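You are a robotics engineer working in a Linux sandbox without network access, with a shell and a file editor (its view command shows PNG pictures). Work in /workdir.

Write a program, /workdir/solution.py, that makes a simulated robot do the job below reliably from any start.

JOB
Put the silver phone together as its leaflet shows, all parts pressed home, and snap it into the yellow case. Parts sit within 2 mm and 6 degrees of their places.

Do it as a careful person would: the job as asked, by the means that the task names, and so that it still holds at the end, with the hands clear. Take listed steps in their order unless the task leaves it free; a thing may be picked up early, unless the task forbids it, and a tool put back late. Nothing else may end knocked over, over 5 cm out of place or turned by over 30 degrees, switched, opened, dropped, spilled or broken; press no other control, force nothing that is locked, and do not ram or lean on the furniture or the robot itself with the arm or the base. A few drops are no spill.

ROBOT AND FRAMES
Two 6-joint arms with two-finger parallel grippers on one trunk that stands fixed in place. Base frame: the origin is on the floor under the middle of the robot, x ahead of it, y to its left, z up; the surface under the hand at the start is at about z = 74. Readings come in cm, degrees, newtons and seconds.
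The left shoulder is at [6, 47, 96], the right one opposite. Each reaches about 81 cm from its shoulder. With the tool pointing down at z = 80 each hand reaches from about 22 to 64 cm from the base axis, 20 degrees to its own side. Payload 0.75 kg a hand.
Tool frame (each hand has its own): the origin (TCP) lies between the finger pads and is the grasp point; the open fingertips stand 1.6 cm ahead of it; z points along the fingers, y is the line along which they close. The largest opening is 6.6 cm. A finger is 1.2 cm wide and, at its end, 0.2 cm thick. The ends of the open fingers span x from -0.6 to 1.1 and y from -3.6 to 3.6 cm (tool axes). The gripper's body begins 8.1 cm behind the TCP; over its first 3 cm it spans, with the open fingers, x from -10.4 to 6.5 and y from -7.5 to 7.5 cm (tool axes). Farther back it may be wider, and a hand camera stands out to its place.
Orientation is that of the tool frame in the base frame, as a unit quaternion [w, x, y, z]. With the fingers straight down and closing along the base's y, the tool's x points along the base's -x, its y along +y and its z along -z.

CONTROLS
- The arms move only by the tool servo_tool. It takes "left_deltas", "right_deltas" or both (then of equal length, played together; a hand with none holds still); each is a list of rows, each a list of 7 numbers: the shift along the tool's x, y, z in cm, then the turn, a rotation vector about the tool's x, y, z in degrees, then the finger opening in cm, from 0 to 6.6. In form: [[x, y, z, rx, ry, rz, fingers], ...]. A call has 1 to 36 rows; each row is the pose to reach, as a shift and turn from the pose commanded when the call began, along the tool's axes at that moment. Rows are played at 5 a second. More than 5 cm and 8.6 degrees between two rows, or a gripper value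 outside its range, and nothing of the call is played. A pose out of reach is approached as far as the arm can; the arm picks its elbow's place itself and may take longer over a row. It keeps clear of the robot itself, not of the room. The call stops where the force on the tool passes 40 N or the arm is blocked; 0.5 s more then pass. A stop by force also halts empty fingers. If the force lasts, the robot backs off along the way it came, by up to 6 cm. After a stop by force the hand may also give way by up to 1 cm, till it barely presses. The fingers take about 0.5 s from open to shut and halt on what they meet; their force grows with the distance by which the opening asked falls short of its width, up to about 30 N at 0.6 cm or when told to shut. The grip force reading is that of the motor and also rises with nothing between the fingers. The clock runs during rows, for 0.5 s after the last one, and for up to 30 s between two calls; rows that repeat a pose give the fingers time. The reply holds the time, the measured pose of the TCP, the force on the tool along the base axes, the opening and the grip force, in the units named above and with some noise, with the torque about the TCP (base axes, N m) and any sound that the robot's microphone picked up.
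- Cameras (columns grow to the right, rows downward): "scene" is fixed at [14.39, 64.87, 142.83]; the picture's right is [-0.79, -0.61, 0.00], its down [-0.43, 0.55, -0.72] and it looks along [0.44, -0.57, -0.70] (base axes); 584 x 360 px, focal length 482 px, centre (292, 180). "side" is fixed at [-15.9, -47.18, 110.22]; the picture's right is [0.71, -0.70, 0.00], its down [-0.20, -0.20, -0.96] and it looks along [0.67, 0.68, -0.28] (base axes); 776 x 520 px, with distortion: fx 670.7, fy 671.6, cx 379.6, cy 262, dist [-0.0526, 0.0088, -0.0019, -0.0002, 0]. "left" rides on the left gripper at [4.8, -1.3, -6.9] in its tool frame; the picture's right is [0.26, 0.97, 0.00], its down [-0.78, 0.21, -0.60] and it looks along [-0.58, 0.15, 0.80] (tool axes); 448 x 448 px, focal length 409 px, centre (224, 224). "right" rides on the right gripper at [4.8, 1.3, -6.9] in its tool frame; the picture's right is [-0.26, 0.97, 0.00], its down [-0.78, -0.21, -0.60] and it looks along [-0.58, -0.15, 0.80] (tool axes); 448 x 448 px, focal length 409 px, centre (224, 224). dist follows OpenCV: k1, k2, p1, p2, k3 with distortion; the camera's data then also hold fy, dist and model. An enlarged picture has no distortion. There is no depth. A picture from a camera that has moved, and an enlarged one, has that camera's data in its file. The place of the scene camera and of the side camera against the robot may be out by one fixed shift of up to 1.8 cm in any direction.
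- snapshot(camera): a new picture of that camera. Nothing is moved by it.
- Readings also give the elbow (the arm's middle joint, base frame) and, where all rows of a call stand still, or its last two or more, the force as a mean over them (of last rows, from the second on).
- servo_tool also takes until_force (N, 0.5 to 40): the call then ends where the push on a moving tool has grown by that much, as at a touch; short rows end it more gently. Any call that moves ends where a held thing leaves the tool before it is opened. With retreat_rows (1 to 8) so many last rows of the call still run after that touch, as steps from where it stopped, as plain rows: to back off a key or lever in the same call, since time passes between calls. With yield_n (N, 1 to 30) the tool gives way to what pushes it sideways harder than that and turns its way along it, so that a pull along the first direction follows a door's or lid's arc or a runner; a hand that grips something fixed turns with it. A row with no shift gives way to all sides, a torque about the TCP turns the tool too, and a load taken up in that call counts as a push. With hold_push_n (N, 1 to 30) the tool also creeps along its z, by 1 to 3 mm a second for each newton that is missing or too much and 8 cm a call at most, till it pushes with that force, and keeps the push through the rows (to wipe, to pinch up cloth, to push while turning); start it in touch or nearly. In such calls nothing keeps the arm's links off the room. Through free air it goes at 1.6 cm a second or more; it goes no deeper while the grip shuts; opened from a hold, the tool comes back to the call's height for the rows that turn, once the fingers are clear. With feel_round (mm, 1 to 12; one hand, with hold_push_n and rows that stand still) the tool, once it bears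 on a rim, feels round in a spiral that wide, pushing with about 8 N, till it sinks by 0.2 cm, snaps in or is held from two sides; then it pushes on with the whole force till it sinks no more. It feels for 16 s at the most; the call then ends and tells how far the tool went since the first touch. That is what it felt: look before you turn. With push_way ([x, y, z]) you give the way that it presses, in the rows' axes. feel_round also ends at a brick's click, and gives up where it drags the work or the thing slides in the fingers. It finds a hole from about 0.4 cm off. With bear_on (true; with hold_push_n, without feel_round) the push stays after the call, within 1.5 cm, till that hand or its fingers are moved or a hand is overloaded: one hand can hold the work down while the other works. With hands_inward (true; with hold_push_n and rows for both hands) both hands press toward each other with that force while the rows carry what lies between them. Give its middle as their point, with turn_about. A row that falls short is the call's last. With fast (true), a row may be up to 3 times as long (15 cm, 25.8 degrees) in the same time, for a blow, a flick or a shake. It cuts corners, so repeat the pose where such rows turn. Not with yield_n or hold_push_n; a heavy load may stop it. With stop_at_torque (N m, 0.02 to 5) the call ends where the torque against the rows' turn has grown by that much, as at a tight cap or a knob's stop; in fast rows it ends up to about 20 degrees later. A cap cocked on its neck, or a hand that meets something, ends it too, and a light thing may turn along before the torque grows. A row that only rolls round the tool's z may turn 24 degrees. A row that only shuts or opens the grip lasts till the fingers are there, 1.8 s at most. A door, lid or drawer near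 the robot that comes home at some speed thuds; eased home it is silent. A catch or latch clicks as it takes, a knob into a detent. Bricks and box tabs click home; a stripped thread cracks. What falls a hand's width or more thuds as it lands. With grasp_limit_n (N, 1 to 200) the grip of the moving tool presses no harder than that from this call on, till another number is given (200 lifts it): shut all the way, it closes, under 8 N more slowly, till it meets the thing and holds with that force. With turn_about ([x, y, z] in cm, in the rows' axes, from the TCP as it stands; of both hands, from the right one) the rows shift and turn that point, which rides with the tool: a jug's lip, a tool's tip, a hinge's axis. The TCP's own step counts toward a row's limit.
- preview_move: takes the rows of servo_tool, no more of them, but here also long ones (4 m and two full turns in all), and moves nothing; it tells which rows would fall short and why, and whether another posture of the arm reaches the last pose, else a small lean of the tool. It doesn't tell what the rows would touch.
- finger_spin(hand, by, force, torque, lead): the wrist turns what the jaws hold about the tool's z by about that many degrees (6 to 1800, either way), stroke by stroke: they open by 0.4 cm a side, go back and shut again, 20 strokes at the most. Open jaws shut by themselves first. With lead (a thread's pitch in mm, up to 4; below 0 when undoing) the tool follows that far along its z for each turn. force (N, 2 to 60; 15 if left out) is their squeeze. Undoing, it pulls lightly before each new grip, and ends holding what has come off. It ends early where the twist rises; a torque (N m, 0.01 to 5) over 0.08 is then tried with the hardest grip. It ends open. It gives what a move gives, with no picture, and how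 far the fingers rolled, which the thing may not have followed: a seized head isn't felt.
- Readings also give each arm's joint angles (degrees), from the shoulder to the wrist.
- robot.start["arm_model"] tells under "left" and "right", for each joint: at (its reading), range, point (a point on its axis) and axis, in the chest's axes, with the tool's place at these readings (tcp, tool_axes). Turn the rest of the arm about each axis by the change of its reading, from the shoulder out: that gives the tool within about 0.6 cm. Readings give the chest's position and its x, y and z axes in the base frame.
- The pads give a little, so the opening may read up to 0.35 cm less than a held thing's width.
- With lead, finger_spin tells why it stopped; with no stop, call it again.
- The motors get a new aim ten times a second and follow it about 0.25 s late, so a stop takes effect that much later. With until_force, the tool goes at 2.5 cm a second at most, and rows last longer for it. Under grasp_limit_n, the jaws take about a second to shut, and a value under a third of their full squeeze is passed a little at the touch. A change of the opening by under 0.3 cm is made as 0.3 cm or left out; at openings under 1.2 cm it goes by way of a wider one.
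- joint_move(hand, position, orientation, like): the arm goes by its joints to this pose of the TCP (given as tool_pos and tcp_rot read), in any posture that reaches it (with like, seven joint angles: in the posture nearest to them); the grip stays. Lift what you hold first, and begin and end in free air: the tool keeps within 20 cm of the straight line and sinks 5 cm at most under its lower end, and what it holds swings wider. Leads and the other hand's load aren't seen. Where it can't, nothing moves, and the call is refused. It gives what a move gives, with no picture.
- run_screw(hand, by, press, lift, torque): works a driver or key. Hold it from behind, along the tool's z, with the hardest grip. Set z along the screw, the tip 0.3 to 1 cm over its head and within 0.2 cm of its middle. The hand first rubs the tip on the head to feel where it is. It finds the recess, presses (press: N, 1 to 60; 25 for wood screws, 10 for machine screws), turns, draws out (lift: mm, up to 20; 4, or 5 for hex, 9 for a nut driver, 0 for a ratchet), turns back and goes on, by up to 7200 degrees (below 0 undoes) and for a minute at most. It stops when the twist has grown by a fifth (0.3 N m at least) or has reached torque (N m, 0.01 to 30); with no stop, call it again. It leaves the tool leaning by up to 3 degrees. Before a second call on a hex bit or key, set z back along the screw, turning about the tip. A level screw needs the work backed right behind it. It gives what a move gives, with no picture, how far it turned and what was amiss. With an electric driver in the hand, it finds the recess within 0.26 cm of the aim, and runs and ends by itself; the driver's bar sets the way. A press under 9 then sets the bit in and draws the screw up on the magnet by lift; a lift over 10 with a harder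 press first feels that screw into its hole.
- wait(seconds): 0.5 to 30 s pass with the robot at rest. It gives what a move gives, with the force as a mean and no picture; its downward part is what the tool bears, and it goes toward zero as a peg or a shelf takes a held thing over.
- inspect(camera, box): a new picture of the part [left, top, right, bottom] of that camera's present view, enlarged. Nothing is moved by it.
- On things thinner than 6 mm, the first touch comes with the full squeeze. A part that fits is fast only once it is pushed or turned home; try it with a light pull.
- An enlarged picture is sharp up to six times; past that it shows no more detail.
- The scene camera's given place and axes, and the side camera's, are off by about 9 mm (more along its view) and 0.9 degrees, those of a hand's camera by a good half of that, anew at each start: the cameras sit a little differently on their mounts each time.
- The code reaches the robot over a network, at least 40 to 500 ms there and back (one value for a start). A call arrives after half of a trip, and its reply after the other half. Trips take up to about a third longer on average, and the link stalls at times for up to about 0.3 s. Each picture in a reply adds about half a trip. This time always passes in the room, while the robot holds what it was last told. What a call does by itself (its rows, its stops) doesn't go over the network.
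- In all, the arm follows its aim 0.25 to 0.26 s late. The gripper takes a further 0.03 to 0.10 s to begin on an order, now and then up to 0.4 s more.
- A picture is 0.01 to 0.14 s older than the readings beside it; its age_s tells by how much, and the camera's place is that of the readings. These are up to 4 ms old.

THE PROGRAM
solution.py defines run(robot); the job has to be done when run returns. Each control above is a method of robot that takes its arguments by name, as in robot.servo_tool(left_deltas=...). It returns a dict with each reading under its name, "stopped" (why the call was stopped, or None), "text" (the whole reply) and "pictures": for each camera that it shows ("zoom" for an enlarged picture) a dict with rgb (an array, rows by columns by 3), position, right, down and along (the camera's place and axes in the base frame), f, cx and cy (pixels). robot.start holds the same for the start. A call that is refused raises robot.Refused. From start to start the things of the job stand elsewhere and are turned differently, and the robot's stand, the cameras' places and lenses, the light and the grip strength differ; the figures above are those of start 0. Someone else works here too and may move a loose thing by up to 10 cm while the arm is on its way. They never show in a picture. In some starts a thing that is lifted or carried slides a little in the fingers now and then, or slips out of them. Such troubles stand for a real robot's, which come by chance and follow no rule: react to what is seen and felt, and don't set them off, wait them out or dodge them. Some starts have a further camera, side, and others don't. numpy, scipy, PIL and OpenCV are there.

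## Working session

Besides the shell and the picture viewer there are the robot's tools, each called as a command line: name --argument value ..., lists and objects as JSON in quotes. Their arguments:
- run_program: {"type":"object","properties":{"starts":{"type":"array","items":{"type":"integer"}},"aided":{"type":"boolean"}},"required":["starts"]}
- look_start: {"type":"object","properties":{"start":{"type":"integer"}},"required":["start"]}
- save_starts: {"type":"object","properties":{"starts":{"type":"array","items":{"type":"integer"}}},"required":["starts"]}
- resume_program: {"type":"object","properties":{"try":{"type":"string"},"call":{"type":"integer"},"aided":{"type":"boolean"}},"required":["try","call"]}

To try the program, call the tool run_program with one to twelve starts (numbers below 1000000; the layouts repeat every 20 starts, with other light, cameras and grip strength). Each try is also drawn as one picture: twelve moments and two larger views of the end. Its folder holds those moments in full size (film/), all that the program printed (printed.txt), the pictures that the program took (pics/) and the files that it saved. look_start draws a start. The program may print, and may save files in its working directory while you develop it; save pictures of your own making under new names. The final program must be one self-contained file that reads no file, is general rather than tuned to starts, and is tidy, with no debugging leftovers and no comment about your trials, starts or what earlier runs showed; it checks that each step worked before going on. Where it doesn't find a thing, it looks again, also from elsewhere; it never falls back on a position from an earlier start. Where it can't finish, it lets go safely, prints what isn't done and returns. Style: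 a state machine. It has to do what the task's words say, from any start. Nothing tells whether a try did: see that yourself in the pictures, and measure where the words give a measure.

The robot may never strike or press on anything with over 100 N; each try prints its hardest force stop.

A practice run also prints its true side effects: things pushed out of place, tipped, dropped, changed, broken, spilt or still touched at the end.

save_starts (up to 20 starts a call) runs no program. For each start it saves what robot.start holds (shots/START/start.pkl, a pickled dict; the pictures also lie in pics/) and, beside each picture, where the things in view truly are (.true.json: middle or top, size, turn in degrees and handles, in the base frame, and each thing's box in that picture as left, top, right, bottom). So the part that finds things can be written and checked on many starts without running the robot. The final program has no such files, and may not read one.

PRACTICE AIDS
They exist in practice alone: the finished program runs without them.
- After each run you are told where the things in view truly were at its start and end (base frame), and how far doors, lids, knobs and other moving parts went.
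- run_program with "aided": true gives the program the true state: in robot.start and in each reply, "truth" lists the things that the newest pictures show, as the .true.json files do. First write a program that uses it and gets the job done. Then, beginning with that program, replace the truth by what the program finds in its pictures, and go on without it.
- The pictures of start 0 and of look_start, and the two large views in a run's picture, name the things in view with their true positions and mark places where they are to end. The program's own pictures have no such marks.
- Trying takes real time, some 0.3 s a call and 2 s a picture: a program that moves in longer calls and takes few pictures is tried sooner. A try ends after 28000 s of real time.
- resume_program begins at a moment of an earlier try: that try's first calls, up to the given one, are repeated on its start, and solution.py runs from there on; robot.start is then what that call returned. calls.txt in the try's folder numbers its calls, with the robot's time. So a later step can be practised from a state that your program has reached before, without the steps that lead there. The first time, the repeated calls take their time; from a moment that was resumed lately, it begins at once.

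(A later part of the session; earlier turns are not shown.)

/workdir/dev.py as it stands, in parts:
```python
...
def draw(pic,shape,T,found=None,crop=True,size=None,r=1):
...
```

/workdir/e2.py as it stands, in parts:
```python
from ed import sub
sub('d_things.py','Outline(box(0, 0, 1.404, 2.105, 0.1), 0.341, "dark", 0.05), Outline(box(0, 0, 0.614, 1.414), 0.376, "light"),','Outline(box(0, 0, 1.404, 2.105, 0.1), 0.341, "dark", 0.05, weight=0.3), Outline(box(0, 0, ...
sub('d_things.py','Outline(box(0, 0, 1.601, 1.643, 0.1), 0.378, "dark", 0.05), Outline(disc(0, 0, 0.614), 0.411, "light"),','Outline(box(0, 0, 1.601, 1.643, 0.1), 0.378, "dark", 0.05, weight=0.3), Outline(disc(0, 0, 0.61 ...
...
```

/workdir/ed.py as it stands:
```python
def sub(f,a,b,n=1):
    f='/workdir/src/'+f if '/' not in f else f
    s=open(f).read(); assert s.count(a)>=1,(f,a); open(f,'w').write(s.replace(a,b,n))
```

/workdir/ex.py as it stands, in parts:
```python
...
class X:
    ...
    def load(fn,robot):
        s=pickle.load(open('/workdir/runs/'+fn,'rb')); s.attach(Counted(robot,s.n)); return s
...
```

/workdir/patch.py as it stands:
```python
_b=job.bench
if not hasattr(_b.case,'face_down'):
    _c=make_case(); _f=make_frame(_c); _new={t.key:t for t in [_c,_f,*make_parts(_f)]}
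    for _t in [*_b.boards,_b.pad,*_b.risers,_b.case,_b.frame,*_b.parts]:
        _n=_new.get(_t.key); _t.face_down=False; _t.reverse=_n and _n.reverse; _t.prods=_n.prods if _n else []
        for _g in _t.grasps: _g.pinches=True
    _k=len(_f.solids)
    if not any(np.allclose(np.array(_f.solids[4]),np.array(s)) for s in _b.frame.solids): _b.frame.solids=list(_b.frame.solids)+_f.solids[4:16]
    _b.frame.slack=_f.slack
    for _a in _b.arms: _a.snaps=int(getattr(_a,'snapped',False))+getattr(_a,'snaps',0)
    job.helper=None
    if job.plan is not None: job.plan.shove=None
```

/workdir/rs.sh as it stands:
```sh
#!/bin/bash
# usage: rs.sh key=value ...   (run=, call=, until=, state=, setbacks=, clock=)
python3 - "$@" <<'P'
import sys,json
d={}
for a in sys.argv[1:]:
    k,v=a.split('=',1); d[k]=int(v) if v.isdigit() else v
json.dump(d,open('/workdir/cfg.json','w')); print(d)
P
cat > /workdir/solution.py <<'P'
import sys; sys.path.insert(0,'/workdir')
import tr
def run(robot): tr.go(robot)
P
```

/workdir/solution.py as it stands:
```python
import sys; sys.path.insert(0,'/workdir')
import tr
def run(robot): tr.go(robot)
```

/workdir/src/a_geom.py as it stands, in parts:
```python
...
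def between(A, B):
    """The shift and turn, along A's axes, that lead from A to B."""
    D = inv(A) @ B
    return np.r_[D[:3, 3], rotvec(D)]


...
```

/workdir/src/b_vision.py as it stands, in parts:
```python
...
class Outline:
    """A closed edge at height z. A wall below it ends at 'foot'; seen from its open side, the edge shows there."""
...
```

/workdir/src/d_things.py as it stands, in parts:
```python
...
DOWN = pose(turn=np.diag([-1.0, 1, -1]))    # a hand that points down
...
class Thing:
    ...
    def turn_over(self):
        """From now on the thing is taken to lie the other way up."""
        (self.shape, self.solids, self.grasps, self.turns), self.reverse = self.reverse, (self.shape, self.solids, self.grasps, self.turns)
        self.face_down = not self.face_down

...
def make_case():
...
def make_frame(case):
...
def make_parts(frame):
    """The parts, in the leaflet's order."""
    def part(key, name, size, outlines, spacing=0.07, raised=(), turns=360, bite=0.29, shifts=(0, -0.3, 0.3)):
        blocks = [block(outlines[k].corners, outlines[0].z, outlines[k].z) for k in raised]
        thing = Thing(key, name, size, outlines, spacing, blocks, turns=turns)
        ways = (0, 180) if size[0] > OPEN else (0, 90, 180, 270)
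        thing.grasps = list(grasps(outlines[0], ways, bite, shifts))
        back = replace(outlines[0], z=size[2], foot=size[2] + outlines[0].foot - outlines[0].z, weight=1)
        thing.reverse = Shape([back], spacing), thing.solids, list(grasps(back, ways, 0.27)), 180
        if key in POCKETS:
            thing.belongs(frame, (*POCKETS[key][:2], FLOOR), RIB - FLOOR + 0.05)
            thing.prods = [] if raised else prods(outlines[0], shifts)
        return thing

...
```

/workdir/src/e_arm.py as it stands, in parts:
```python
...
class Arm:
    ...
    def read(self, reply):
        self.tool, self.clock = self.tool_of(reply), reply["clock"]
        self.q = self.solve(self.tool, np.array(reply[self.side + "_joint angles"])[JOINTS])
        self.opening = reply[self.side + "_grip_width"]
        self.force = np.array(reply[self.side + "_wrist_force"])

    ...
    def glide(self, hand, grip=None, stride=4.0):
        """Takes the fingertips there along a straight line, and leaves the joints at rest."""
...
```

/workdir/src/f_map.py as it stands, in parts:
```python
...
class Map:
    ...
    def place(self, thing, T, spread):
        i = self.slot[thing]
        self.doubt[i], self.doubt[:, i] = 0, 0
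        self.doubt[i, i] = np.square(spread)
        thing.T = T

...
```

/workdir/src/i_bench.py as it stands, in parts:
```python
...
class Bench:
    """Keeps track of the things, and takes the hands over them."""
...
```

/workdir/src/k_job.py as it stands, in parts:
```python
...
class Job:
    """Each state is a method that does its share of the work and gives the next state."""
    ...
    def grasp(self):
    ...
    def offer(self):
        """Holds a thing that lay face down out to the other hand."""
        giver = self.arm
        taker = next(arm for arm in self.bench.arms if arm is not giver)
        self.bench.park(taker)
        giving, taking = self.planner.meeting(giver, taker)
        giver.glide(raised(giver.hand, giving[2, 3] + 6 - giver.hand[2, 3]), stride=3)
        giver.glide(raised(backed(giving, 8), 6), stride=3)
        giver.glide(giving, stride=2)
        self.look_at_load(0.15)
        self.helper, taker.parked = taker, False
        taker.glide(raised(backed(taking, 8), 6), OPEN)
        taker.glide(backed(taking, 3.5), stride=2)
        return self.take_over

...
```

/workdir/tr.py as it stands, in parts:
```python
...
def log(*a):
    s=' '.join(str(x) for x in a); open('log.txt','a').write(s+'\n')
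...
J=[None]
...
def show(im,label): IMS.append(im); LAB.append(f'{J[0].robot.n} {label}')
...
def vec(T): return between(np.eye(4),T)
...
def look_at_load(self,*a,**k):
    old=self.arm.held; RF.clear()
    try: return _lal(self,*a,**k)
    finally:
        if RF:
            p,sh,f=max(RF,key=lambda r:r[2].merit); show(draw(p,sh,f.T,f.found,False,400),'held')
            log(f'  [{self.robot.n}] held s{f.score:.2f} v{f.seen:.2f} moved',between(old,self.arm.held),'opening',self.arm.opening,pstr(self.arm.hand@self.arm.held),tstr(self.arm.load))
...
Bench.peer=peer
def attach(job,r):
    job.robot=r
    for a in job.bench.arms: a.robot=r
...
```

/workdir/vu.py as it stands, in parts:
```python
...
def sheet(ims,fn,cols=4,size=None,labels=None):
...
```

resume_program --try "060_start40" --call 290 --aided true

```text
start 40: the program ran to its end; ended at 880 s after 322 calls; force stops 0; side effects: none; picture: runs/063_start40/film.png
truly, at the start (base frame, cm): yellow phone case middle [48.8, 7.9, 74.4], turned -98.0 degrees; earpiece speaker middle [36.4, 33.9, 75.5], turned 19.0 degrees; square loudspeaker middle [46.5, -13.7, 75.5], turned -113.0 degrees; vibration motor middle [45.4, -19.1, 75.5], turned -21.0 degrees; silver phone frame middle [34.5, 6.3, 74.3], turned -106.0 degrees; green logic board middle [47.4, 26.4, 75.4], turned -71.0 degrees; steel shield lid middle [46.9, 32.1, 75.4], turned -57.0 degrees; camera module middle [45.0, 36.7, 75.5], turned -80.0 degrees; blue charging board middle [48.3, -6.1, 75.2], turned 94.0 degrees; slim red battery middle [46.9, -4.6, 74.6], turned -10.0 degrees; black touch screen middle [54.8, -15.3, 75.4], turned -104.0 degrees; square parts board middle [51.4, -14.6, 74.6], turned -101.0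 degrees; square parts board middle [42.2, 30.0, 74.6], turned -71.0 degrees; smartphone leaflet middle [67.1, 22.0, 87.3], turned -97.0 degrees; blue silicone pad middle [42.0, -48.8, 75.4], turned -88.0 degrees
truly, at the end (base frame, cm): yellow phone case middle [48.8, 7.9, 74.4], turned -98.0 degrees; earpiece speaker middle [28.2, 4.9, 74.3], turned -86.0 degrees; square loudspeaker middle [46.5, -13.7, 75.5], turned -113.0 degrees; vibration motor middle [45.4, -19.1, 75.5], turned -21.0 degrees; silver phone frame middle [29.8, -0.1, 74.3], turned -85.0 degrees; green logic board middle [29.6, 2.8, 74.3], turned -85.0 degrees; steel shield lid middle [29.5, 2.8, 74.5], turned -86.0 degrees; camera module middle [30.7, 5.1, 74.3], turned -85.0 degrees; blue charging board middle [44.9, 14.3, 74.2], turned -97.0 degrees; slim red battery middle [46.9, -4.9, 74.7], turned -10.0 degrees; black touch screen middle [54.8, -15.3, 75.4], turned -104.0 degrees; square parts board middle [42.1, 30.0, 74.6], turned -71.0 degrees; square parts board middle [51.4, -14.6, 74.6], turned -101.0 degrees; smartphone leaflet middle [67.1, 22.0, 87.3], turned -97.0 degrees; blue silicone pad middle [42.0, -48.8, 75.4], turned -88.0 degrees; open red phone middle [50.2, -48.8, 75.6], turned -93.0 degrees
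Pressed home: camera module
[429] offer charger: Setback: the charging board can't be made out between the fingers
[433] offer charger: Setback: the charging board can't be made out between the fingers
[437] offer charger: Setback: the charging board can't be made out between the fingers
[612] take_over charger: Setback: stopped in row 8 (left hand): the held thing left the tool; the commanded pose is now the measured one
stopped by cfg
calls 612 pics 185 clock 880
```

```bash
cd /workdir && cat runs/063_start40/log.txt | cut -c1-220; ls runs/063_start40 | grep jpg; cat vs.py
```

```text
[290] t=420 NEXT_STEP camera
[290] t=420 CHOOSE charger
  [409] see charger s0.99 v1.00 (48.27,-5.84,75.04) yaw 93.8 tilt 8.6  true [48.3, -6.1] z[74.9, 75.6] yaw 94.0 tilt 170
  plan charger right turn -90 at [-0.   -0.    0.29] lean -29 room 1.4 bite 0.25 cost 3.24 seat cpu 34.6
[409] t=573 GRASP charger
  [413] see charger s1.00 v1.00 (48.35,-6.14,74.97) yaw 93.4 tilt 9.7 moved [-0.29 -0.06 -0.11  0.32  1.07 -0.37] true [48.3, -6.1] z[74.9, 75.6] yaw 94.0 tilt 170
  [415] see charger s1.00 v1.00 (48.36,-6.16,74.98) yaw 93.5 tilt 9.6 moved [-0.03 -0.01  0.   -0.75  0.04  0.09] true [48.3, -6.1] z[74.9, 75.6] yaw 94.0 tilt 170
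  [415] ease 0 calls [-0.11 -0.14  0.18 -0.53] -> [-0.11 -0.14  0.18 -0.53] 0.1765120516874248
  [418] ease 2 calls [-0.25 -0.12  0.   -0.21] -> [-0.07  0.05 -0.04 -0.3 ] 0.0003312766434078185
  [419] follow charger s1.00 v1.00 [-0.05  0.09  0.   -0.18  0.59 -0.03]
  [424] held s1.00 v0.53 moved [ 0.    0.05 -0.01 -0.37 -1.53 -0.78] opening 1.55 (48.16,-6.51,77.43) yaw 92.6 tilt 9.2 true [48.1, -6.4] z[77.3, 78.0] yaw 93.0 tilt 171
[424] t=599 LOWER charger
[424] t=599 OFFER charger
  [429] held s0.50 v0.53 moved [0. 0. 0. 0. 0. 0.] opening 1.55 (38.14,-0.17,86.31) yaw -0.0 tilt 89.8 true [38.0, -0.3] z[85.6, 87.1] yaw 0.0 tilt 90
  TROUBLE the charging board can't be made out between the fingers
[429] t=611 BACK_OFF charger
[429] t=611 LOWER charger
[429] t=611 OFFER charger
  [433] held s0.50 v0.53 moved [0. 0. 0. 0. 0. 0.] opening 1.55 (38.26,0.03,86.30) yaw -0.1 tilt 89.9 true [38.2, -0.2] z[85.6, 87.0] yaw 0.0 tilt 90
  TROUBLE the charging board can't be made out between the fingers
[433] t=618 BACK_OFF charger
[433] t=618 LOWER charger
[433] t=618 OFFER charger
  [437] held s0.53 v0.66 moved [0. 0. 0. 0. 0. 0.] opening 1.55 (38.04,-0.12,86.02) yaw -0.3 tilt 89.5 true [37.9, -0.3] z[85.3, 86.8] yaw 0.0 tilt 90
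  TROUBLE the charging board can't be made out between the fingers
[437] t=625 BACK_OFF charger
[437] t=625 PUT_BACK charger
[444] t=641 CHOOSE charger
  [561] see charger s1.00 v1.00 (48.34,-6.08,74.97) yaw -83.7 tilt 11.7 moved [   0.13   -0.07    0.     -2.29    1.29 -177.2 ] true [48.2, -6.1] z[74.9, 75.7] yaw 97.0 tilt 169
  plan charger right turn 0 at [-0.  -0.   0.3] lean 22 room 1.4 bite 0.20 cost 7.36 seat cpu 33.8
[561] t=790 GRASP charger
  [564] see charger s1.00 v1.00 (48.27,-6.13,75.04) yaw -83.8 tilt 11.3 moved [ 0.06 -0.08  0.06 -1.87  1.22  0.17] true [48.2, -6.1] z[74.9, 75.7] yaw 97.0 tilt 169
  [566] see charger s1.00 v1.00 (48.27,-6.14,75.08) yaw -83.7 tilt 11.1 moved [ 0.02  0.    0.03  1.59 -0.52 -0.03] true [48.2, -6.1] z[74.9, 75.7] yaw 97.0 tilt 169
  [566] ease 0 calls [-0.02 -0.02  0.55 -0.55] -> [-0.02 -0.02  0.55 -0.55] 0.5489937934576403
  [570] ease 3 calls [-0.08  0.03  0.27 -0.22] -> [ 0.03 -0.03  0.01 -0.15] 0.2663055849328799
  [571] follow charger s1.00 v1.00 [-0.15  0.04  0.01  0.3   0.33  0.57]
  [576] held s1.00 v0.61 moved [-0.07 -0.01 -0.14 -0.02  0.91 -0.06] opening 1.41 (48.53,-5.75,77.17) yaw -83.0 tilt 9.5 true [48.5, -5.7] z[77.1, 77.8] yaw 98.0 tilt 169
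[576] t=814 LOWER charger
[576] t=814 OFFER charger
  [581] held s0.63 v0.63 moved [  0.09  -0.01  -0.11  -1.84 -21.62   0.5 ] opening 1.41 (38.33,0.26,86.07) yaw -20.8 tilt 87.9 true [38.1, -0.1] z[85.4, 86.9] yaw 178.0 tilt 90
[584] t=836 TAKE_OVER charger
  [587] ease 1 calls [ 0.18 -0.11  0.14  0.15] -> [-0.04  0.02  0.19 -0.13] 0.18581233609013736
  [591] ease 2 calls [ 0.07 -0.08  0.51 -0.01] -> [ 0.04 -0.08  0.13  0.09] 0.5105592420665914
  [596] ease 3 calls [-0.   -0.17  0.34  0.01] -> [-0.05  0.03  0.08  0.06] 0.34030361248450447
  [602] ease 4 calls [ 0.15 -0.06  0.53  0.21] -> [-0.    0.02 -0.05 -0.24] 0.5335751769348605
  [612] stopped: stopped in row 8 (left hand): the held thing left the tool; the commanded pose is now the measured one
  [612] heard: thud
  TROUBLE stopped in row 8 (left hand): the held thing left the tool; the commanded pose is now the measured one
s0290_choose_charger.jpg
s0409_grasp_charger.jpg
s0424_offer_charger.jpg
s0429_offer_charger.jpg
s0433_offer_charger.jpg
s0444_choose_charger.jpg
s0561_grasp_charger.jpg
s0576_offer_charger.jpg
# stack sheets: python3 vs.py RUN pattern... -> v/a.jpg
import sys,glob,cv2,numpy as np
run=sys.argv[1]; tiles=[]
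for p in sys.argv[2:]:
    for f in sorted(glob.glob(f'/workdir/runs/{run}/s*{p}*.jpg')):
        im=cv2.imread(f)
        for y in range(0,im.shape[0],400):
            for x in range(0,im.shape[1],400):
                t=im[y:y+400,x:x+400]
                if t.mean()>3: tiles.append(np.pad(t,((0,400-t.shape[0]),(0,400-t.shape[1]),(0,0))))
tiles=tiles[-16:]; n=min(4,len(tiles)); tiles+=[tiles[0]*0]*(-len(tiles)%n)
cv2.imwrite('/workdir/v/a.jpg',np.vstack([np.hstack(tiles[i:i+n]) for i in range(0,len(tiles),n)]))
```

```bash
cd /workdir && ls runs/063_start40; python3 vs.py 063_start40 0409_grasp 0424_offer 0576_offer; tail -32 runs/063_start40/calls.txt | cut -c1-200; ls runs/063_start40/pics | tail -16
```

```text
calls.txt
ck_290.pkl
ck_409.pkl
ck_424.pkl
ck_429.pkl
ck_433.pkl
ck_437.pkl
ck_444.pkl
ck_561.pkl
ck_576.pkl
ck_584.pkl
ck_612.pkl
film
film.png
log.txt
pics
printed.txt
rec.pkl
s0290_choose_charger.jpg
s0409_grasp_charger.jpg
s0424_offer_charger.jpg
s0429_offer_charger.jpg
s0433_offer_charger.jpg
s0444_choose_charger.jpg
s0561_grasp_charger.jpg
s0576_offer_charger.jpg
solution.py
581 826.1 s inspect
582 831.1 s servo_tool
583 833.8 s servo_tool
584 835.9 s servo_tool
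585 836.1 s inspect
586 838.9 s servo_tool
587 840.4 s servo_tool
588 840.5 s inspect
589 842.1 s servo_tool
590 843.6 s servo_tool
591 845.1 s servo_tool
592 845.2 s inspect
593 846.9 s servo_tool
594 848.3 s servo_tool
595 849.8 s servo_tool
596 851.3 s servo_tool
597 851.4 s inspect
598 852.8 s servo_tool
599 854.3 s servo_tool
600 855.8 s servo_tool
601 857.2 s servo_tool
602 858.7 s servo_tool
603 858.9 s inspect
604 860.3 s servo_tool
605 861.9 s servo_tool
606 863.0 s servo_tool
607 864.5 s servo_tool
608 866.3 s servo_tool
609 870.4 s servo_tool
610 872.5 s servo_tool
611 877.2 s servo_tool
612 880.0 s servo_tool
625_zoom.json
625_zoom.png
630_zoom.json
630_zoom.png
636_zoom.json
636_zoom.png
640_zoom.json
640_zoom.png
643_zoom.json
643_zoom.png
647_zoom.json
647_zoom.png
652_zoom.json
652_zoom.png
658_zoom.json
658_zoom.png
```

View /workdir/v/a.jpg

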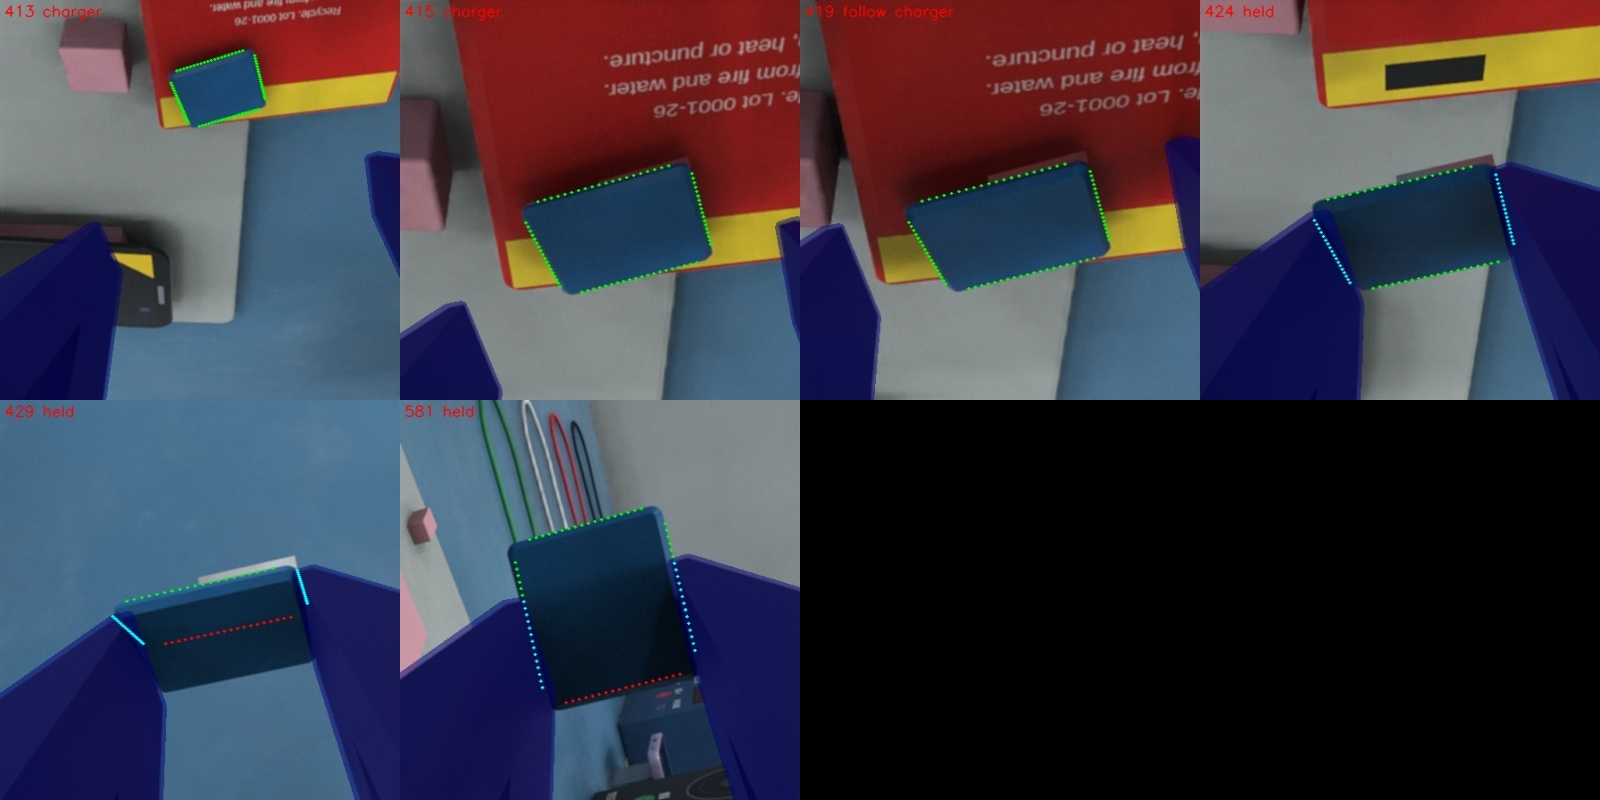

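```bash
cd /workdir && python3 - <<'P'
from dev import *
from PIL import Image
ims=[np.array(Image.open(f'runs/063_start40/pics/{n}_zoom.png').convert('RGB')) for n in (640,643,647,652,658)]
sheet(ims,'v/a.jpg',3,500)
R=pickle.load(open('runs/063_start40/rec.pkl','rb'))
for r in R[-11:]: print(r['n'],r['side'],r['who'],r['q'].round(),r['tool'][:3,3],r['force'])
P
```

```text
600 left ease [  37.   47.  101.  126.   73. -153.] [40.42  2.12 87.53] [-0.6 -0.1 -1.2]
601 left ease [  37.   47.  101.  126.   73. -152.] [40.38  2.11 87.56] [-1.  -0.3 -0.8]
602 left ease [  37.   47.  101.  127.   73. -153.] [40.44  2.1  87.75] [ 3.1 -2.4 -3. ]
604 left jaws [  37.   47.  101.  126.   73. -153.] [40.43  2.11 87.75] [ 0.6 -0.7 -1.6]
605 left jaws [  37.   47.  101.  126.   73. -153.] [40.43  2.1  87.76] [ 0.5 -0.9  1. ]
606 right jaws [ 34.  54.  83.  99.  80. -47.] [39.15 -1.72 86.08] [-1.2 -1.5  0.5]
607 right glide [ 31.  54.  84.  97.  82. -47.] [39.86 -3.53 85.71] [-0.5  1.2 -2. ]
608 right glide [ 24.  46.  89.  91.  86. -43.] [41.99 -9.14 91.18] [ 4.7  2.7 -2.5]
609 right glide [ 33. -22. 121.  -0.  81.  34.] [ 26.27 -33.88 101.42] [ 0.2  0.9 -0.4]
610 left glide [  27.   33.  115.  117.   77. -149.] [40.27 10.14 93.54] [ 1.3 -1.  -0.7]
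612 left glide [47. 34. 64.  9. 84. 43.] [38.16  7.82 93.85] [-0.6 -0.2 -0.6]
```

View /workdir/v/a.jpg

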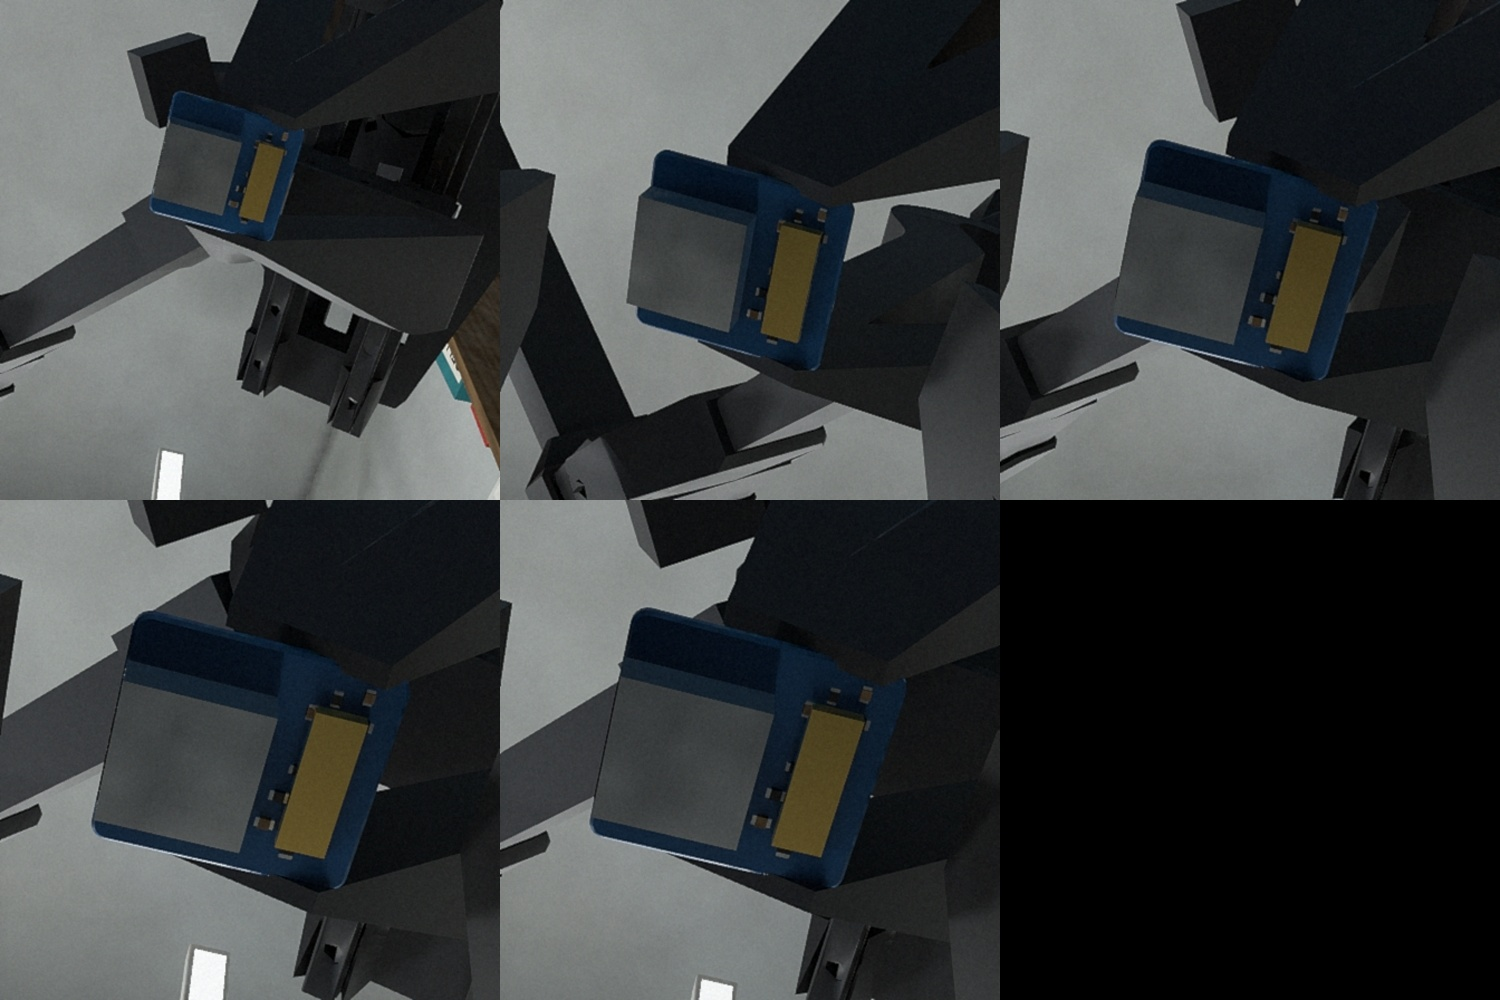

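```bash
cd /workdir && python3 - <<'P'
from ed import sub
sub('d_things.py',"back = replace(outlines[0], z=size[2], foot=size[2] + outlines[0].foot - outlines[0].z, weight=1)","back = Outline(outlines[0].corners, size[2], \"any\", size[2] + outlines[0].foot - outlines[0].z)")
sub('k_job.py',"""        giver.glide(giving, stride=2)
        self.look_at_load(0.15)
""","""        giver.glide(giving, stride=2)
""")
s=open('tr.py').read()
s=s.replace("def attach(job,r):","""_clasp=Arm.clasp
def clasp(self,grasp,squeeze):
    _clasp(self,grasp,squeeze); log(f'  [{self.robot.n}] clasp',self.side,'width %.2f'%grasp.width,'opening',self.opening,'force',self.robot.last[self.side+'_gripper_force'])
Arm.clasp=clasp
_sf=Job.sight_face
def sight_face(self,face,T,*a):
    RF.clear()
    try:
        R=_sf(self,face,T,*a); log(f'  [{self.robot.n}] face',between(T,R),'in hand',vec(inv(self.helper.hand)@R@DOWN)); return R
    finally:
        p,sh,f=max(RF,key=lambda r:r[2].merit); show(draw(p,sh,f.T,f.found,False,400),'face %.2f'%f.score)
Job.sight_face=sight_face
_park=Bench.park
def park(self,arm):
    _park(self,arm); job=J[0]
    if sys._getframe(1).f_code.co_name=='part_hands' and job.arm.load: job.look_at_load(0.25); log('   grip',job.robot.last.get(job.arm.side+'_gripper_force'))
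Bench.park=park
def attach(job,r):""")
open('tr.py','w').write(s)
P
cat >> patch.py <<'P'
_c=make_case(); _f=make_frame(_c); _new={t.key:t for t in make_parts(_f)}
for _t in _b.parts:
    if _t.face_down: _t.shape=_new[_t.key].reverse[0]
    else: _t.reverse=_new[_t.key].reverse
P
./rs.sh run=063_start40 call=584 until=motor setbacks=4
```

```text
{'run': '063_start40', 'call': 584, 'until': 'motor', 'setbacks': 4}
```

resume_program --try "063_start40" --call 584 --aided true

```text
start 40: the program ran to its end; ended at 838 s after 1 calls; force stops 0; side effects: none; picture: runs/064_start40/film.png
truly, at the start (base frame, cm): yellow phone case middle [48.8, 7.9, 74.4], turned -98.0 degrees; earpiece speaker middle [36.4, 33.9, 75.5], turned 19.0 degrees; square loudspeaker middle [46.5, -13.7, 75.5], turned -113.0 degrees; vibration motor middle [45.4, -19.1, 75.5], turned -21.0 degrees; silver phone frame middle [34.5, 6.3, 74.3], turned -106.0 degrees; green logic board middle [47.4, 26.4, 75.4], turned -71.0 degrees; steel shield lid middle [46.9, 32.1, 75.4], turned -57.0 degrees; camera module middle [45.0, 36.7, 75.5], turned -80.0 degrees; blue charging board middle [48.3, -6.1, 75.2], turned 94.0 degrees; slim red battery middle [46.9, -4.6, 74.6], turned -10.0 degrees; black touch screen middle [54.8, -15.3, 75.4], turned -104.0 degrees; square parts board middle [51.4, -14.6, 74.6], turned -101.0 degrees; square parts board middle [42.2, 30.0, 74.6], turned -71.0 degrees; smartphone leaflet middle [67.1, 22.0, 87.3], turned -97.0 degrees; blue silicone pad middle [42.0, -48.8, 75.4], turned -88.0 degrees
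truly, at the end (base frame, cm): yellow phone case middle [48.8, 7.9, 74.4], turned -98.0 degrees; earpiece speaker middle [28.2, 4.9, 74.3], turned -86.0 degrees; square loudspeaker middle [46.5, -13.7, 75.5], turned -113.0 degrees; vibration motor middle [45.4, -19.1, 75.5], turned -21.0 degrees; silver phone frame middle [29.8, -0.1, 74.3], turned -85.0 degrees; green logic board middle [29.6, 2.8, 74.3], turned -85.0 degrees; steel shield lid middle [29.5, 2.8, 74.5], turned -86.0 degrees; camera module middle [30.7, 5.1, 74.3], turned -85.0 degrees; blue charging board middle [48.0, -5.5, 75.2], turned 56.0 degrees; slim red battery middle [46.8, -4.9, 74.7], turned -11.0 degrees; black touch screen middle [54.8, -15.3, 75.4], turned -104.0 degrees; square parts board middle [51.4, -14.6, 74.6], turned -101.0 degrees; square parts board middle [42.1, 30.0, 74.6], turned -71.0 degrees; smartphone leaflet middle [67.1, 22.0, 87.3], turned -97.0 degrees
[585] take_over charger: Setback: the face of the charging board can't be made out
stopped by cfg
calls 585 pics 1 clock 837
```

```bash
cd /workdir && cp patch.py patch_base.py && cat >> patch.py <<'P'
_t=[t for t in _b.parts if t.key=='charger'][0]
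_t.turn_over(); _b.map.place(_t,pickle.load(open('/workdir/runs/063_start40/ck_409.pkl','rb'))[0].plan.thing.T,ADRIFT); _t.lost=False
P
./rs.sh run=060_start40 call=290 until=motor setbacks=4
```

```text
{'run': '060_start40', 'call': 290, 'until': 'motor', 'setbacks': 4}
```

resume_program --try "060_start40" --call 290 --aided true

```text
start 40: the program ran to its end; ended at 733 s after 206 calls; force stops 0; side effects: none; picture: runs/065_start40/film.png
truly, at the start (base frame, cm): yellow phone case middle [48.8, 7.9, 74.4], turned -98.0 degrees; earpiece speaker middle [36.4, 33.9, 75.5], turned 19.0 degrees; square loudspeaker middle [46.5, -13.7, 75.5], turned -113.0 degrees; vibration motor middle [45.4, -19.1, 75.5], turned -21.0 degrees; silver phone frame middle [34.5, 6.3, 74.3], turned -106.0 degrees; green logic board middle [47.4, 26.4, 75.4], turned -71.0 degrees; steel shield lid middle [46.9, 32.1, 75.4], turned -57.0 degrees; camera module middle [45.0, 36.7, 75.5], turned -80.0 degrees; blue charging board middle [48.3, -6.1, 75.2], turned 94.0 degrees; slim red battery middle [46.9, -4.6, 74.6], turned -10.0 degrees; black touch screen middle [54.8, -15.3, 75.4], turned -104.0 degrees; square parts board middle [51.4, -14.6, 74.6], turned -101.0 degrees; square parts board middle [42.2, 30.0, 74.6], turned -71.0 degrees; smartphone leaflet middle [67.1, 22.0, 87.3], turned -97.0 degrees; blue silicone pad middle [42.0, -48.8, 75.4], turned -88.0 degrees
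truly, at the end (base frame, cm): yellow phone case middle [48.8, 7.9, 74.4], turned -98.0 degrees; earpiece speaker middle [28.2, 5.0, 74.3], turned -85.0 degrees; square loudspeaker middle [46.5, -13.7, 75.5], turned -113.0 degrees; vibration motor middle [45.4, -19.1, 75.5], turned -21.0 degrees; silver phone frame middle [29.9, 0.0, 74.3], turned -84.0 degrees; green logic board middle [29.7, 2.9, 74.3], turned -85.0 degrees; steel shield lid middle [29.6, 2.9, 74.5], turned -85.0 degrees; camera module middle [30.7, 5.3, 74.3], turned -85.0 degrees; blue charging board middle [30.2, -5.2, 74.3], turned -84.0 degrees; slim red battery middle [46.4, -4.6, 74.7], turned -10.0 degrees; black touch screen middle [54.8, -15.3, 75.4], turned -104.0 degrees; square parts board middle [51.4, -14.7, 74.6], turned -101.0 degrees; square parts board middle [42.1, 30.0, 74.6], turned -71.0 degrees; green lead middle [35.9, 60.5, 74.2]; green plug middle [47.1, 57.1, 74.5], turned -90.0 degrees
Pressed home: camera module
[313] grasp charger: Setback: the fingers can't get beside the charging board
[406] lower charger: Setback: stopped in row 4 (left hand): the held thing left the tool; the commanded pose is now the measured one
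Not yet in its seat: charging board
Pressed home: charging board
stopped by cfg
calls 496 pics 61 clock 733
```

```bash
cd /workdir && cat runs/065_start40/log.txt | cut -c1-220; python3 vs.py 065_start40 take_over
```

```text
[290] t=420 NEXT_STEP camera
[290] t=420 CHOOSE charger
  plan charger right turn -90 at [-0.   -0.    0.29] lean -29 room 1.4 bite 0.25 cost 3.24 seat cpu 0.0
[290] t=420 GRASP charger
  [294] see charger s1.00 v1.00 (48.38,-6.17,74.93) yaw 93.2 tilt 10.5 moved [-0.33 -0.09 -0.15  0.97  1.69 -0.58] true [48.3, -6.1] z[74.9, 75.6] yaw 94.0 tilt 170
  [296] see charger s1.00 v1.00 (48.37,-6.18,74.97) yaw 93.1 tilt 10.0 moved [-0.01  0.01  0.03 -1.48 -0.18 -0.13] true [48.3, -6.1] z[74.9, 75.6] yaw 94.0 tilt 170
  [296] ease 0 calls [-0.08  0.03  0.13  0.24] -> [-0.08  0.03  0.13  0.24] 0.1341155912958385
  [303] ease 6 calls [-0.27  0.06 -0.09 -0.64] -> [ 0.03 -0.06 -0.04  0.13] -0.014567954038383846
  [304] see charger s1.00 v1.00 (48.13,-5.84,74.94) yaw 93.4 tilt 10.2 moved [ 0.35  0.23  0.02 -0.25  0.32  0.18] true [48.1, -5.7] z[74.8, 75.6] yaw 94.0 tilt 170
  [304] follow charger s0.49 v1.00 [ 0.35  0.23  0.02 -0.25  0.32  0.18]
  [307] ease 3 calls [-0.22  0.27 -0.07 -0.18] -> [ 0.03  0.06 -0.04 -0.13] -0.04171575307640296
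  [308] see charger s1.00 v1.00 (48.02,-5.61,74.90) yaw 93.3 tilt 10.5 moved [ 0.24  0.09 -0.   -0.08  0.26 -0.02] true [48.0, -5.5] z[74.8, 75.5] yaw 94.0 tilt 170
  [308] follow charger s0.56 v1.00 [ 0.24  0.09 -0.   -0.07  0.26 -0.02]
  [312] ease 4 calls [-0.08  0.29 -0.08 -0.24] -> [-0.05 -0.07  0.   -0.18] 0.003789679804057755
  [313] follow charger s1.00 v1.00 [ 0.07  0.18 -0.04 -0.31 -0.07  0.36]
  TROUBLE the fingers can't get beside the charging board
[313] t=453 BACK_OFF charger
[314] t=455 CHOOSE charger
  plan charger right turn 0 at [-0.   -0.    0.32] lean -22 room 1.4 bite 0.18 cost 7.27 seat cpu 0.1
[314] t=455 GRASP charger
  [316] see charger s1.00 v1.00 (47.84,-5.56,75.01) yaw 94.6 tilt 11.2 moved [0.04 0.18 0.11 1.4  0.42 1.33] true [47.7, -5.5] z[74.8, 75.5] yaw 95.0 tilt 170
  [318] see charger s1.00 v1.00 (47.82,-5.57,75.00) yaw 94.5 tilt 10.6 moved [-0.    0.01 -0.01 -0.24 -0.62 -0.07] true [47.7, -5.5] z[74.8, 75.5] yaw 95.0 tilt 170
  [318] ease 0 calls [-0.27 -0.11 -0.04  0.03] -> [-0.27 -0.11 -0.04  0.03] -0.04343466797627116
  [323] ease 4 calls [-0.37 -0.2  -0.39 -0.2 ] -> [ 0.04  0.08  0.02 -0.19] 0.1173189346104806
  [324] follow charger s1.00 v1.00 [ 0.02  0.02 -0.03 -0.15 -0.44  0.09]
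  [326] clasp right width 1.46 opening 1.41 force 9.2
  [329] held s1.00 v0.47 moved [-0.02  0.   -0.01  0.    0.2  -0.3 ] opening 1.41 (48.14,-5.48,77.77) yaw 94.2 tilt 9.7 true [48.0, -5.4] z[77.6, 78.3] yaw 94.0 tilt 171
[329] t=475 LOWER charger
[329] t=475 OFFER charger
[336] t=496 TAKE_OVER charger
  [337] face [-0.39 -0.05  0.34 -0.4  -1.25  0.02] in hand [ -0.04  -0.     3.4    0.45  -1.69 -90.47]
  [339] ease 1 calls [ 0.04 -0.22  0.24  0.04] -> [ 0.08 -0.15  0.15 -0.01] 0.23590747567230608
  [340] face [-0.01 -0.01 -0.02  0.33 -0.53 -0.01] in hand [ -0.17   0.06   1.17  -0.16  -0.39 -90.  ]
  [343] ease 2 calls [-0.16 -0.12 -0.04 -0.13] -> [0.03 0.02 0.06 0.13] 0.14029323599510235
  [344] face [-0.01 -0.02 -0.   -0.17 -0.04 -0.  ] in hand [ -0.08   0.02   0.39   0.28  -0.65 -89.87]
  [347] ease 2 calls [ 0.02 -0.09  0.03 -0.05] -> [ 0.03  0.01 -0.03  0.23] 0.11012179820509971
  [348] face [ 0.04 -0.02 -0.    0.14 -0.29 -0.  ] in hand [  0.01   0.07  -0.2   -0.2   -0.22 -89.77]
  [353] ease 4 calls [ 0.09 -0.11  0.19 -0.29] -> [ 0.05 -0.    0.07  0.11] 0.19003879170256255
  [354] face [-0.   -0.02 -0.   -0.01  0.07  0.06] in hand [ -0.09   0.05  -0.19   0.1   -0.08 -89.95]
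  [356] clasp left width 1.60 opening 1.55 force 8.4
  [362] held s0.95 v0.68 moved [-0.01  0.02  0.01  0.18 -0.17 -0.23] opening 1.55 (37.87,0.04,86.27) yaw 2.0 tilt 90.3 true [38.0, 0.0] z[85.7, 87.2] yaw 3.0 tilt 90
   grip None
  [366] held s0.93 v0.68 moved [ 0.    0.14 -0.06  0.31 -1.27  0.05] opening 1.55 (37.47,7.76,91.72) yaw 89.9 tilt 1.6 true [37.4, 7.5] z[91.6, 92.1] yaw 90.0 tilt 2
[366] t=542 PUT_BACK charger
[372] t=557 CHOOSE charger
  [388] see charger s0.85 v0.91 (34.51,9.00,74.01) yaw 95.0 tilt 1.1 moved [-0.   -0.01 -0.14  0.08 -1.05  0.44] true [34.4, 8.8] z[74.0, 74.4] yaw 95.0 tilt 0
  plan charger left turn 0 at [0.35 0.   0.18] lean -12 room 0.3 bite 0.28 cost 4.59 seat cpu 4.1
[388] t=574 GRASP charger
  [390] see charger s0.86 v0.91 (34.40,8.98,74.06) yaw 94.1 tilt 0.2 moved [ 0.    0.11  0.06  0.03 -0.18 -0.57] true [34.4, 8.8] z[74.0, 74.4] yaw 95.0 tilt 0
  [392] see charger s0.96 v0.91 (34.39,9.00,74.05) yaw 94.6 tilt 0.0 moved [ 0.02  0.03  0.04 -0.02  0.03  0.3 ] true [34.4, 8.8] z[74.0, 74.4] yaw 95.0 tilt 0
  [396] ease 3 calls [-0.09  0.17 -0.54  0.28] -> [-0.02 -0.03 -0.07  0.2 ] -0.025739812606943246
  [398] ease 2 calls [-0.02 -0.03 -0.6   0.2 ] -> [ 0.01  0.06 -0.03  0.16] -0.0318474451932218
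  [399] follow charger s0.94 v0.74 [-0.05  0.01  0.   -0.02 -0.31 -0.01]
  [401] clasp left width 0.89 opening 0.78 force 21.6
  [404] held s0.68 v0.57 moved [ 0.09  0.02 -0.12  1.27 -1.    1.08] opening 0.78 (34.37,9.06,77.29) yaw 95.7 tilt 2.7 true [34.4, 8.9] z[77.3, 77.8] yaw 95.0 tilt 1
[404] t=596 LOWER charger
  [406] stopped: stopped in row 4 (left hand): the held thing left the tool; the commanded pose is now the measured one
  TROUBLE stopped in row 4 (left hand): the held thing left the tool; the commanded pose is now the measured one
[406] t=603 BACK_OFF charger
[408] t=605 CHOOSE charger
  [427] see charger s0.81 v0.91 (30.45,-2.28,73.95) yaw -57.4 tilt 5.6 moved [-0.69  0.76 -3.56  0.09 -8.87  7.81] true [30.4, -2.2] z[74.1, 74.5] yaw -56.0 tilt 0
  plan charger left turn 0 at [0.35 0.   0.18] lean -12 room 0.3 bite 0.28 cost 4.59 seat cpu 4.7
[427] t=624 CHECK charger
  [430] see frame s0.93 v0.44 (29.82,0.06,74.06) yaw -85.6 tilt 0.1 moved [-0.04  0.04 -0.    0.01 -0.08  0.1 ] true [29.8, -0.1] z[74.0, 74.6] yaw -85.0 tilt 0
  [430] see charger s0.71 v1.00 (30.34,-2.04,74.16) yaw -57.1 tilt 4.1 moved [-0.25 -0.03  0.01 -0.47  2.32  0.27] true [30.4, -2.2] z[74.1, 74.5] yaw -56.0 tilt 0
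  [433] see frame s0.97 v0.46 (29.79,0.09,74.06) yaw -85.6 tilt 0.1 moved [-0.03 -0.01 -0.   -0.06 -0.09  0.04] true [29.8, -0.1] z[74.0, 74.6] yaw -85.0 tilt 0
  [433] see charger s0.80 v0.91 (30.31,-2.05,74.08) yaw -55.3 tilt 4.5 moved [ 0.03 -0.03 -0.09  5.72 -0.94  1.57] true [30.4, -2.2] z[74.1, 74.5] yaw -56.0 tilt 0
  FUSED [-3.06  0.59 -0.02 -2.15 -3.4  28.52] [-3.02  0.58 -0.09  3.6  -2.87 30.27] => [-3.05  0.59 -0.   -0.71 -2.25 29.14] true [30.4, -2.2] z[74.1, 74.5] yaw -56.0 tilt 0
  LIE charger [-3.05  0.59 -0.   -0.71 -2.25 29.14] true tilt 0
[433] t=640 SET_RIGHT charger
[433] t=640 CHOOSE charger
  plan charger right turn 0 at [0.35 0.   0.12] lean 0 room 0.3 bite 0.28 cost 3.74 seat cpu 0.1
[433] t=640 GRASP charger
  [437] see frame s0.84 v0.45 (29.87,-0.04,74.01) yaw -85.7 tilt 0.3 moved [ 0.12  0.07 -0.06  0.35 -0.15 -0.08] true [29.8, -0.1] z[74.0, 74.6] yaw -85.0 tilt 0
  [439] see frame s0.86 v0.32 (29.89,-0.05,74.01) yaw -85.5 tilt 0.0 moved [ 0.03  0.03 -0.05  0.01  0.01  0.13] true [29.8, -0.1] z[74.0, 74.6] yaw -85.0 tilt 0
  [446] ease 6 calls [-0.23 -0.14 -0.2  -0.23] -> [0.01 0.02 0.03 0.04] 0.31040348211000435
  [450] ease 4 calls [ 0.01  0.02 -0.5   0.04] -> [-0.06 -0.03  0.02 -0.06] 0.020348317070769895
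  [451] follow frame s0.92 v0.24 [ 0.01  0.    0.02 -0.02 -0.02 -0.01]
  [453] clasp right width 0.89 opening 0.78 force 21.7
  [456] held s0.86 v0.53 moved [ 0.15 -0.02 -0.23  1.16 -0.46 -0.23] opening 0.78 (30.69,-2.05,77.31) yaw -57.3 tilt 2.2 true [30.6, -2.0] z[77.5, 77.9] yaw -57.0 tilt 1
[456] t=676 LOWER charger
  [458] see frame s0.94 v0.31 (29.84,-0.08,74.03) yaw -85.5 tilt 0.3 moved [ 0.03 -0.04 -0.03  0.02 -0.26  0.02] true [29.8, -0.1] z[74.0, 74.6] yaw -85.0 tilt 0
  [460] held s0.99 v0.54 moved [-0.03  0.01  0.06 -0.59  0.6  -0.36] opening 0.78 (30.38,-5.25,77.50) yaw -86.1 tilt 0.4 true [30.3, -5.2] z[77.5, 78.0] yaw -86.0 tilt 2
  [463] held s0.88 v0.53 moved [-0.01 -0.    0.02 -0.86  0.35 -0.39] opening 0.78 (30.21,-5.21,74.31) yaw -86.3 tilt 0.6 true [30.2, -5.2] z[74.4, 74.8] yaw -85.0 tilt 2
  [463] follow frame s0.98 v0.17 [-0.11  0.12 -0.02  0.01  0.19  0.49]
  [468] ease 5 calls [-0.04  0.06  0.14 -1.25] -> [-0.02 -0.01  0.06 -0.03] 0.14484101954462858
  [469] held s0.89 v0.53 moved [-0.01 -0.    0.01 -0.19  0.64 -0.21] opening 0.78 (30.19,-5.13,74.40) yaw -85.3 tilt 0.9 true [30.1, -5.1] z[74.4, 74.9] yaw -84.0 tilt 1
  [469] follow frame s0.98 v0.16 [ 0.    0.05 -0.01  0.04  0.05  0.45]
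  [479] ease 10 calls [ 0.08 -0.01  0.04 -0.68] -> [ 0.01 -0.01  0.01  0.21] inf
  [480] held s0.84 v0.53 moved [-0.01 -0.   -0.   -0.47  1.19  0.02] opening 0.78 (30.26,-5.13,74.43) yaw -84.4 tilt 1.4 true [30.2, -5.2] z[74.5, 74.9] yaw -83.0 tilt 1
  [480] follow frame s0.98 v0.18 [-0.05  0.02  0.03 -0.06 -0.06 -0.03]
  [480] ease 0 calls [0.02 0.04 0.05 0.28] -> [0.02 0.04 0.05 0.28] 0.045799920851678166
[482] t=709 CHECK charger
  [484] see frame s0.97 v0.34 (29.96,0.06,74.03) yaw -84.7 tilt 0.1 moved [-0.12  0.11 -0.02 -0.01 -0.08  0.89] true [30.0, 0.0] z[74.0, 74.6] yaw -84.0 tilt 0
  [484] see charger s0.77 v0.91 (30.17,-5.17,74.20) yaw -84.2 tilt 2.6 moved [ 0.17 -0.31 -0.07  1.35 -2.14 -0.45] true [30.2, -5.2] z[74.2, 74.6] yaw -84.0 tilt 0
  [487] see frame s0.92 v0.41 (30.07,0.05,74.04) yaw -84.8 tilt 0.1 moved [-0.01  0.13 -0.02  0.14  0.02 -0.02] true [30.0, 0.0] z[74.0, 74.6] yaw -84.0 tilt 0
  [487] see charger s0.75 v1.00 (30.27,-5.11,74.20) yaw -84.2 tilt 1.5 moved [-0.04 -0.03  0.03 -2.92  2.94 -0.03] true [30.2, -5.2] z[74.2, 74.6] yaw -84.0 tilt 0
  FUSED [ 0.04 -0.04  0.05  1.38 -2.21  0.5 ] [-0.04 -0.04  0.05 -1.55  0.47  0.55] => [-0.01 -0.03  0.14  0.37 -0.13  0.36] true [30.2, -5.2] z[74.2, 74.6] yaw -84.0 tilt 0
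  LIE charger [-0.01 -0.03  0.14  0.37 -0.13  0.36] true tilt 0
[487] t=719 PRESS charger
  [491] ease 1 calls [-0.16 -0.04 -0.11 -0.3 ] -> [-0.06  0.06  0.2  -0.38] 0.1976567972149752
  [492] heard: snap
  [493] bear 14 [0.15 0.06 0.  ] low -0.04 [ 0.6  1.4 20.8]
[494] t=731 CHECK charger
  [496] see frame s0.81 v0.47 (30.00,0.07,74.05) yaw -84.8 tilt 0.1 moved [-0.04 -0.04 -0.01  0.1   0.02 -0.02] true [29.9, 0.0] z[74.0, 74.6] yaw -84.0 tilt 0
  [496] see charger s0.68 v1.00 (30.25,-5.10,74.14) yaw -85.6 tilt 2.5 moved [-0.02  0.01 -0.04  2.28 -1.01 -0.84] true [30.2, -5.2] z[74.1, 74.5] yaw -84.0 tilt 0
  LIE charger [-0.02  0.01 -0.01  2.28 -1.01 -0.84] true tilt 0
[496] t=733 NEXT_STEP charger
```

```bash
cd /workdir && ls shots | tr '\n' ' '; python3 - <<'P'
from dev import *
from PIL import Image
ims=[];lab=[]
for s in range(20):
    f=sorted(glob.glob(f'shots/{s}/pics/*right.png'))[0]
    ims.append(np.array(Image.open(f).convert('RGB'))); lab.append(str(s))
sheet(ims,'v/a.jpg',7,220,lab)
P
```

```text
0 1 10 11 12 13 14 15 16 17 18 19 2 3 4 5 6 7 8 9 
```

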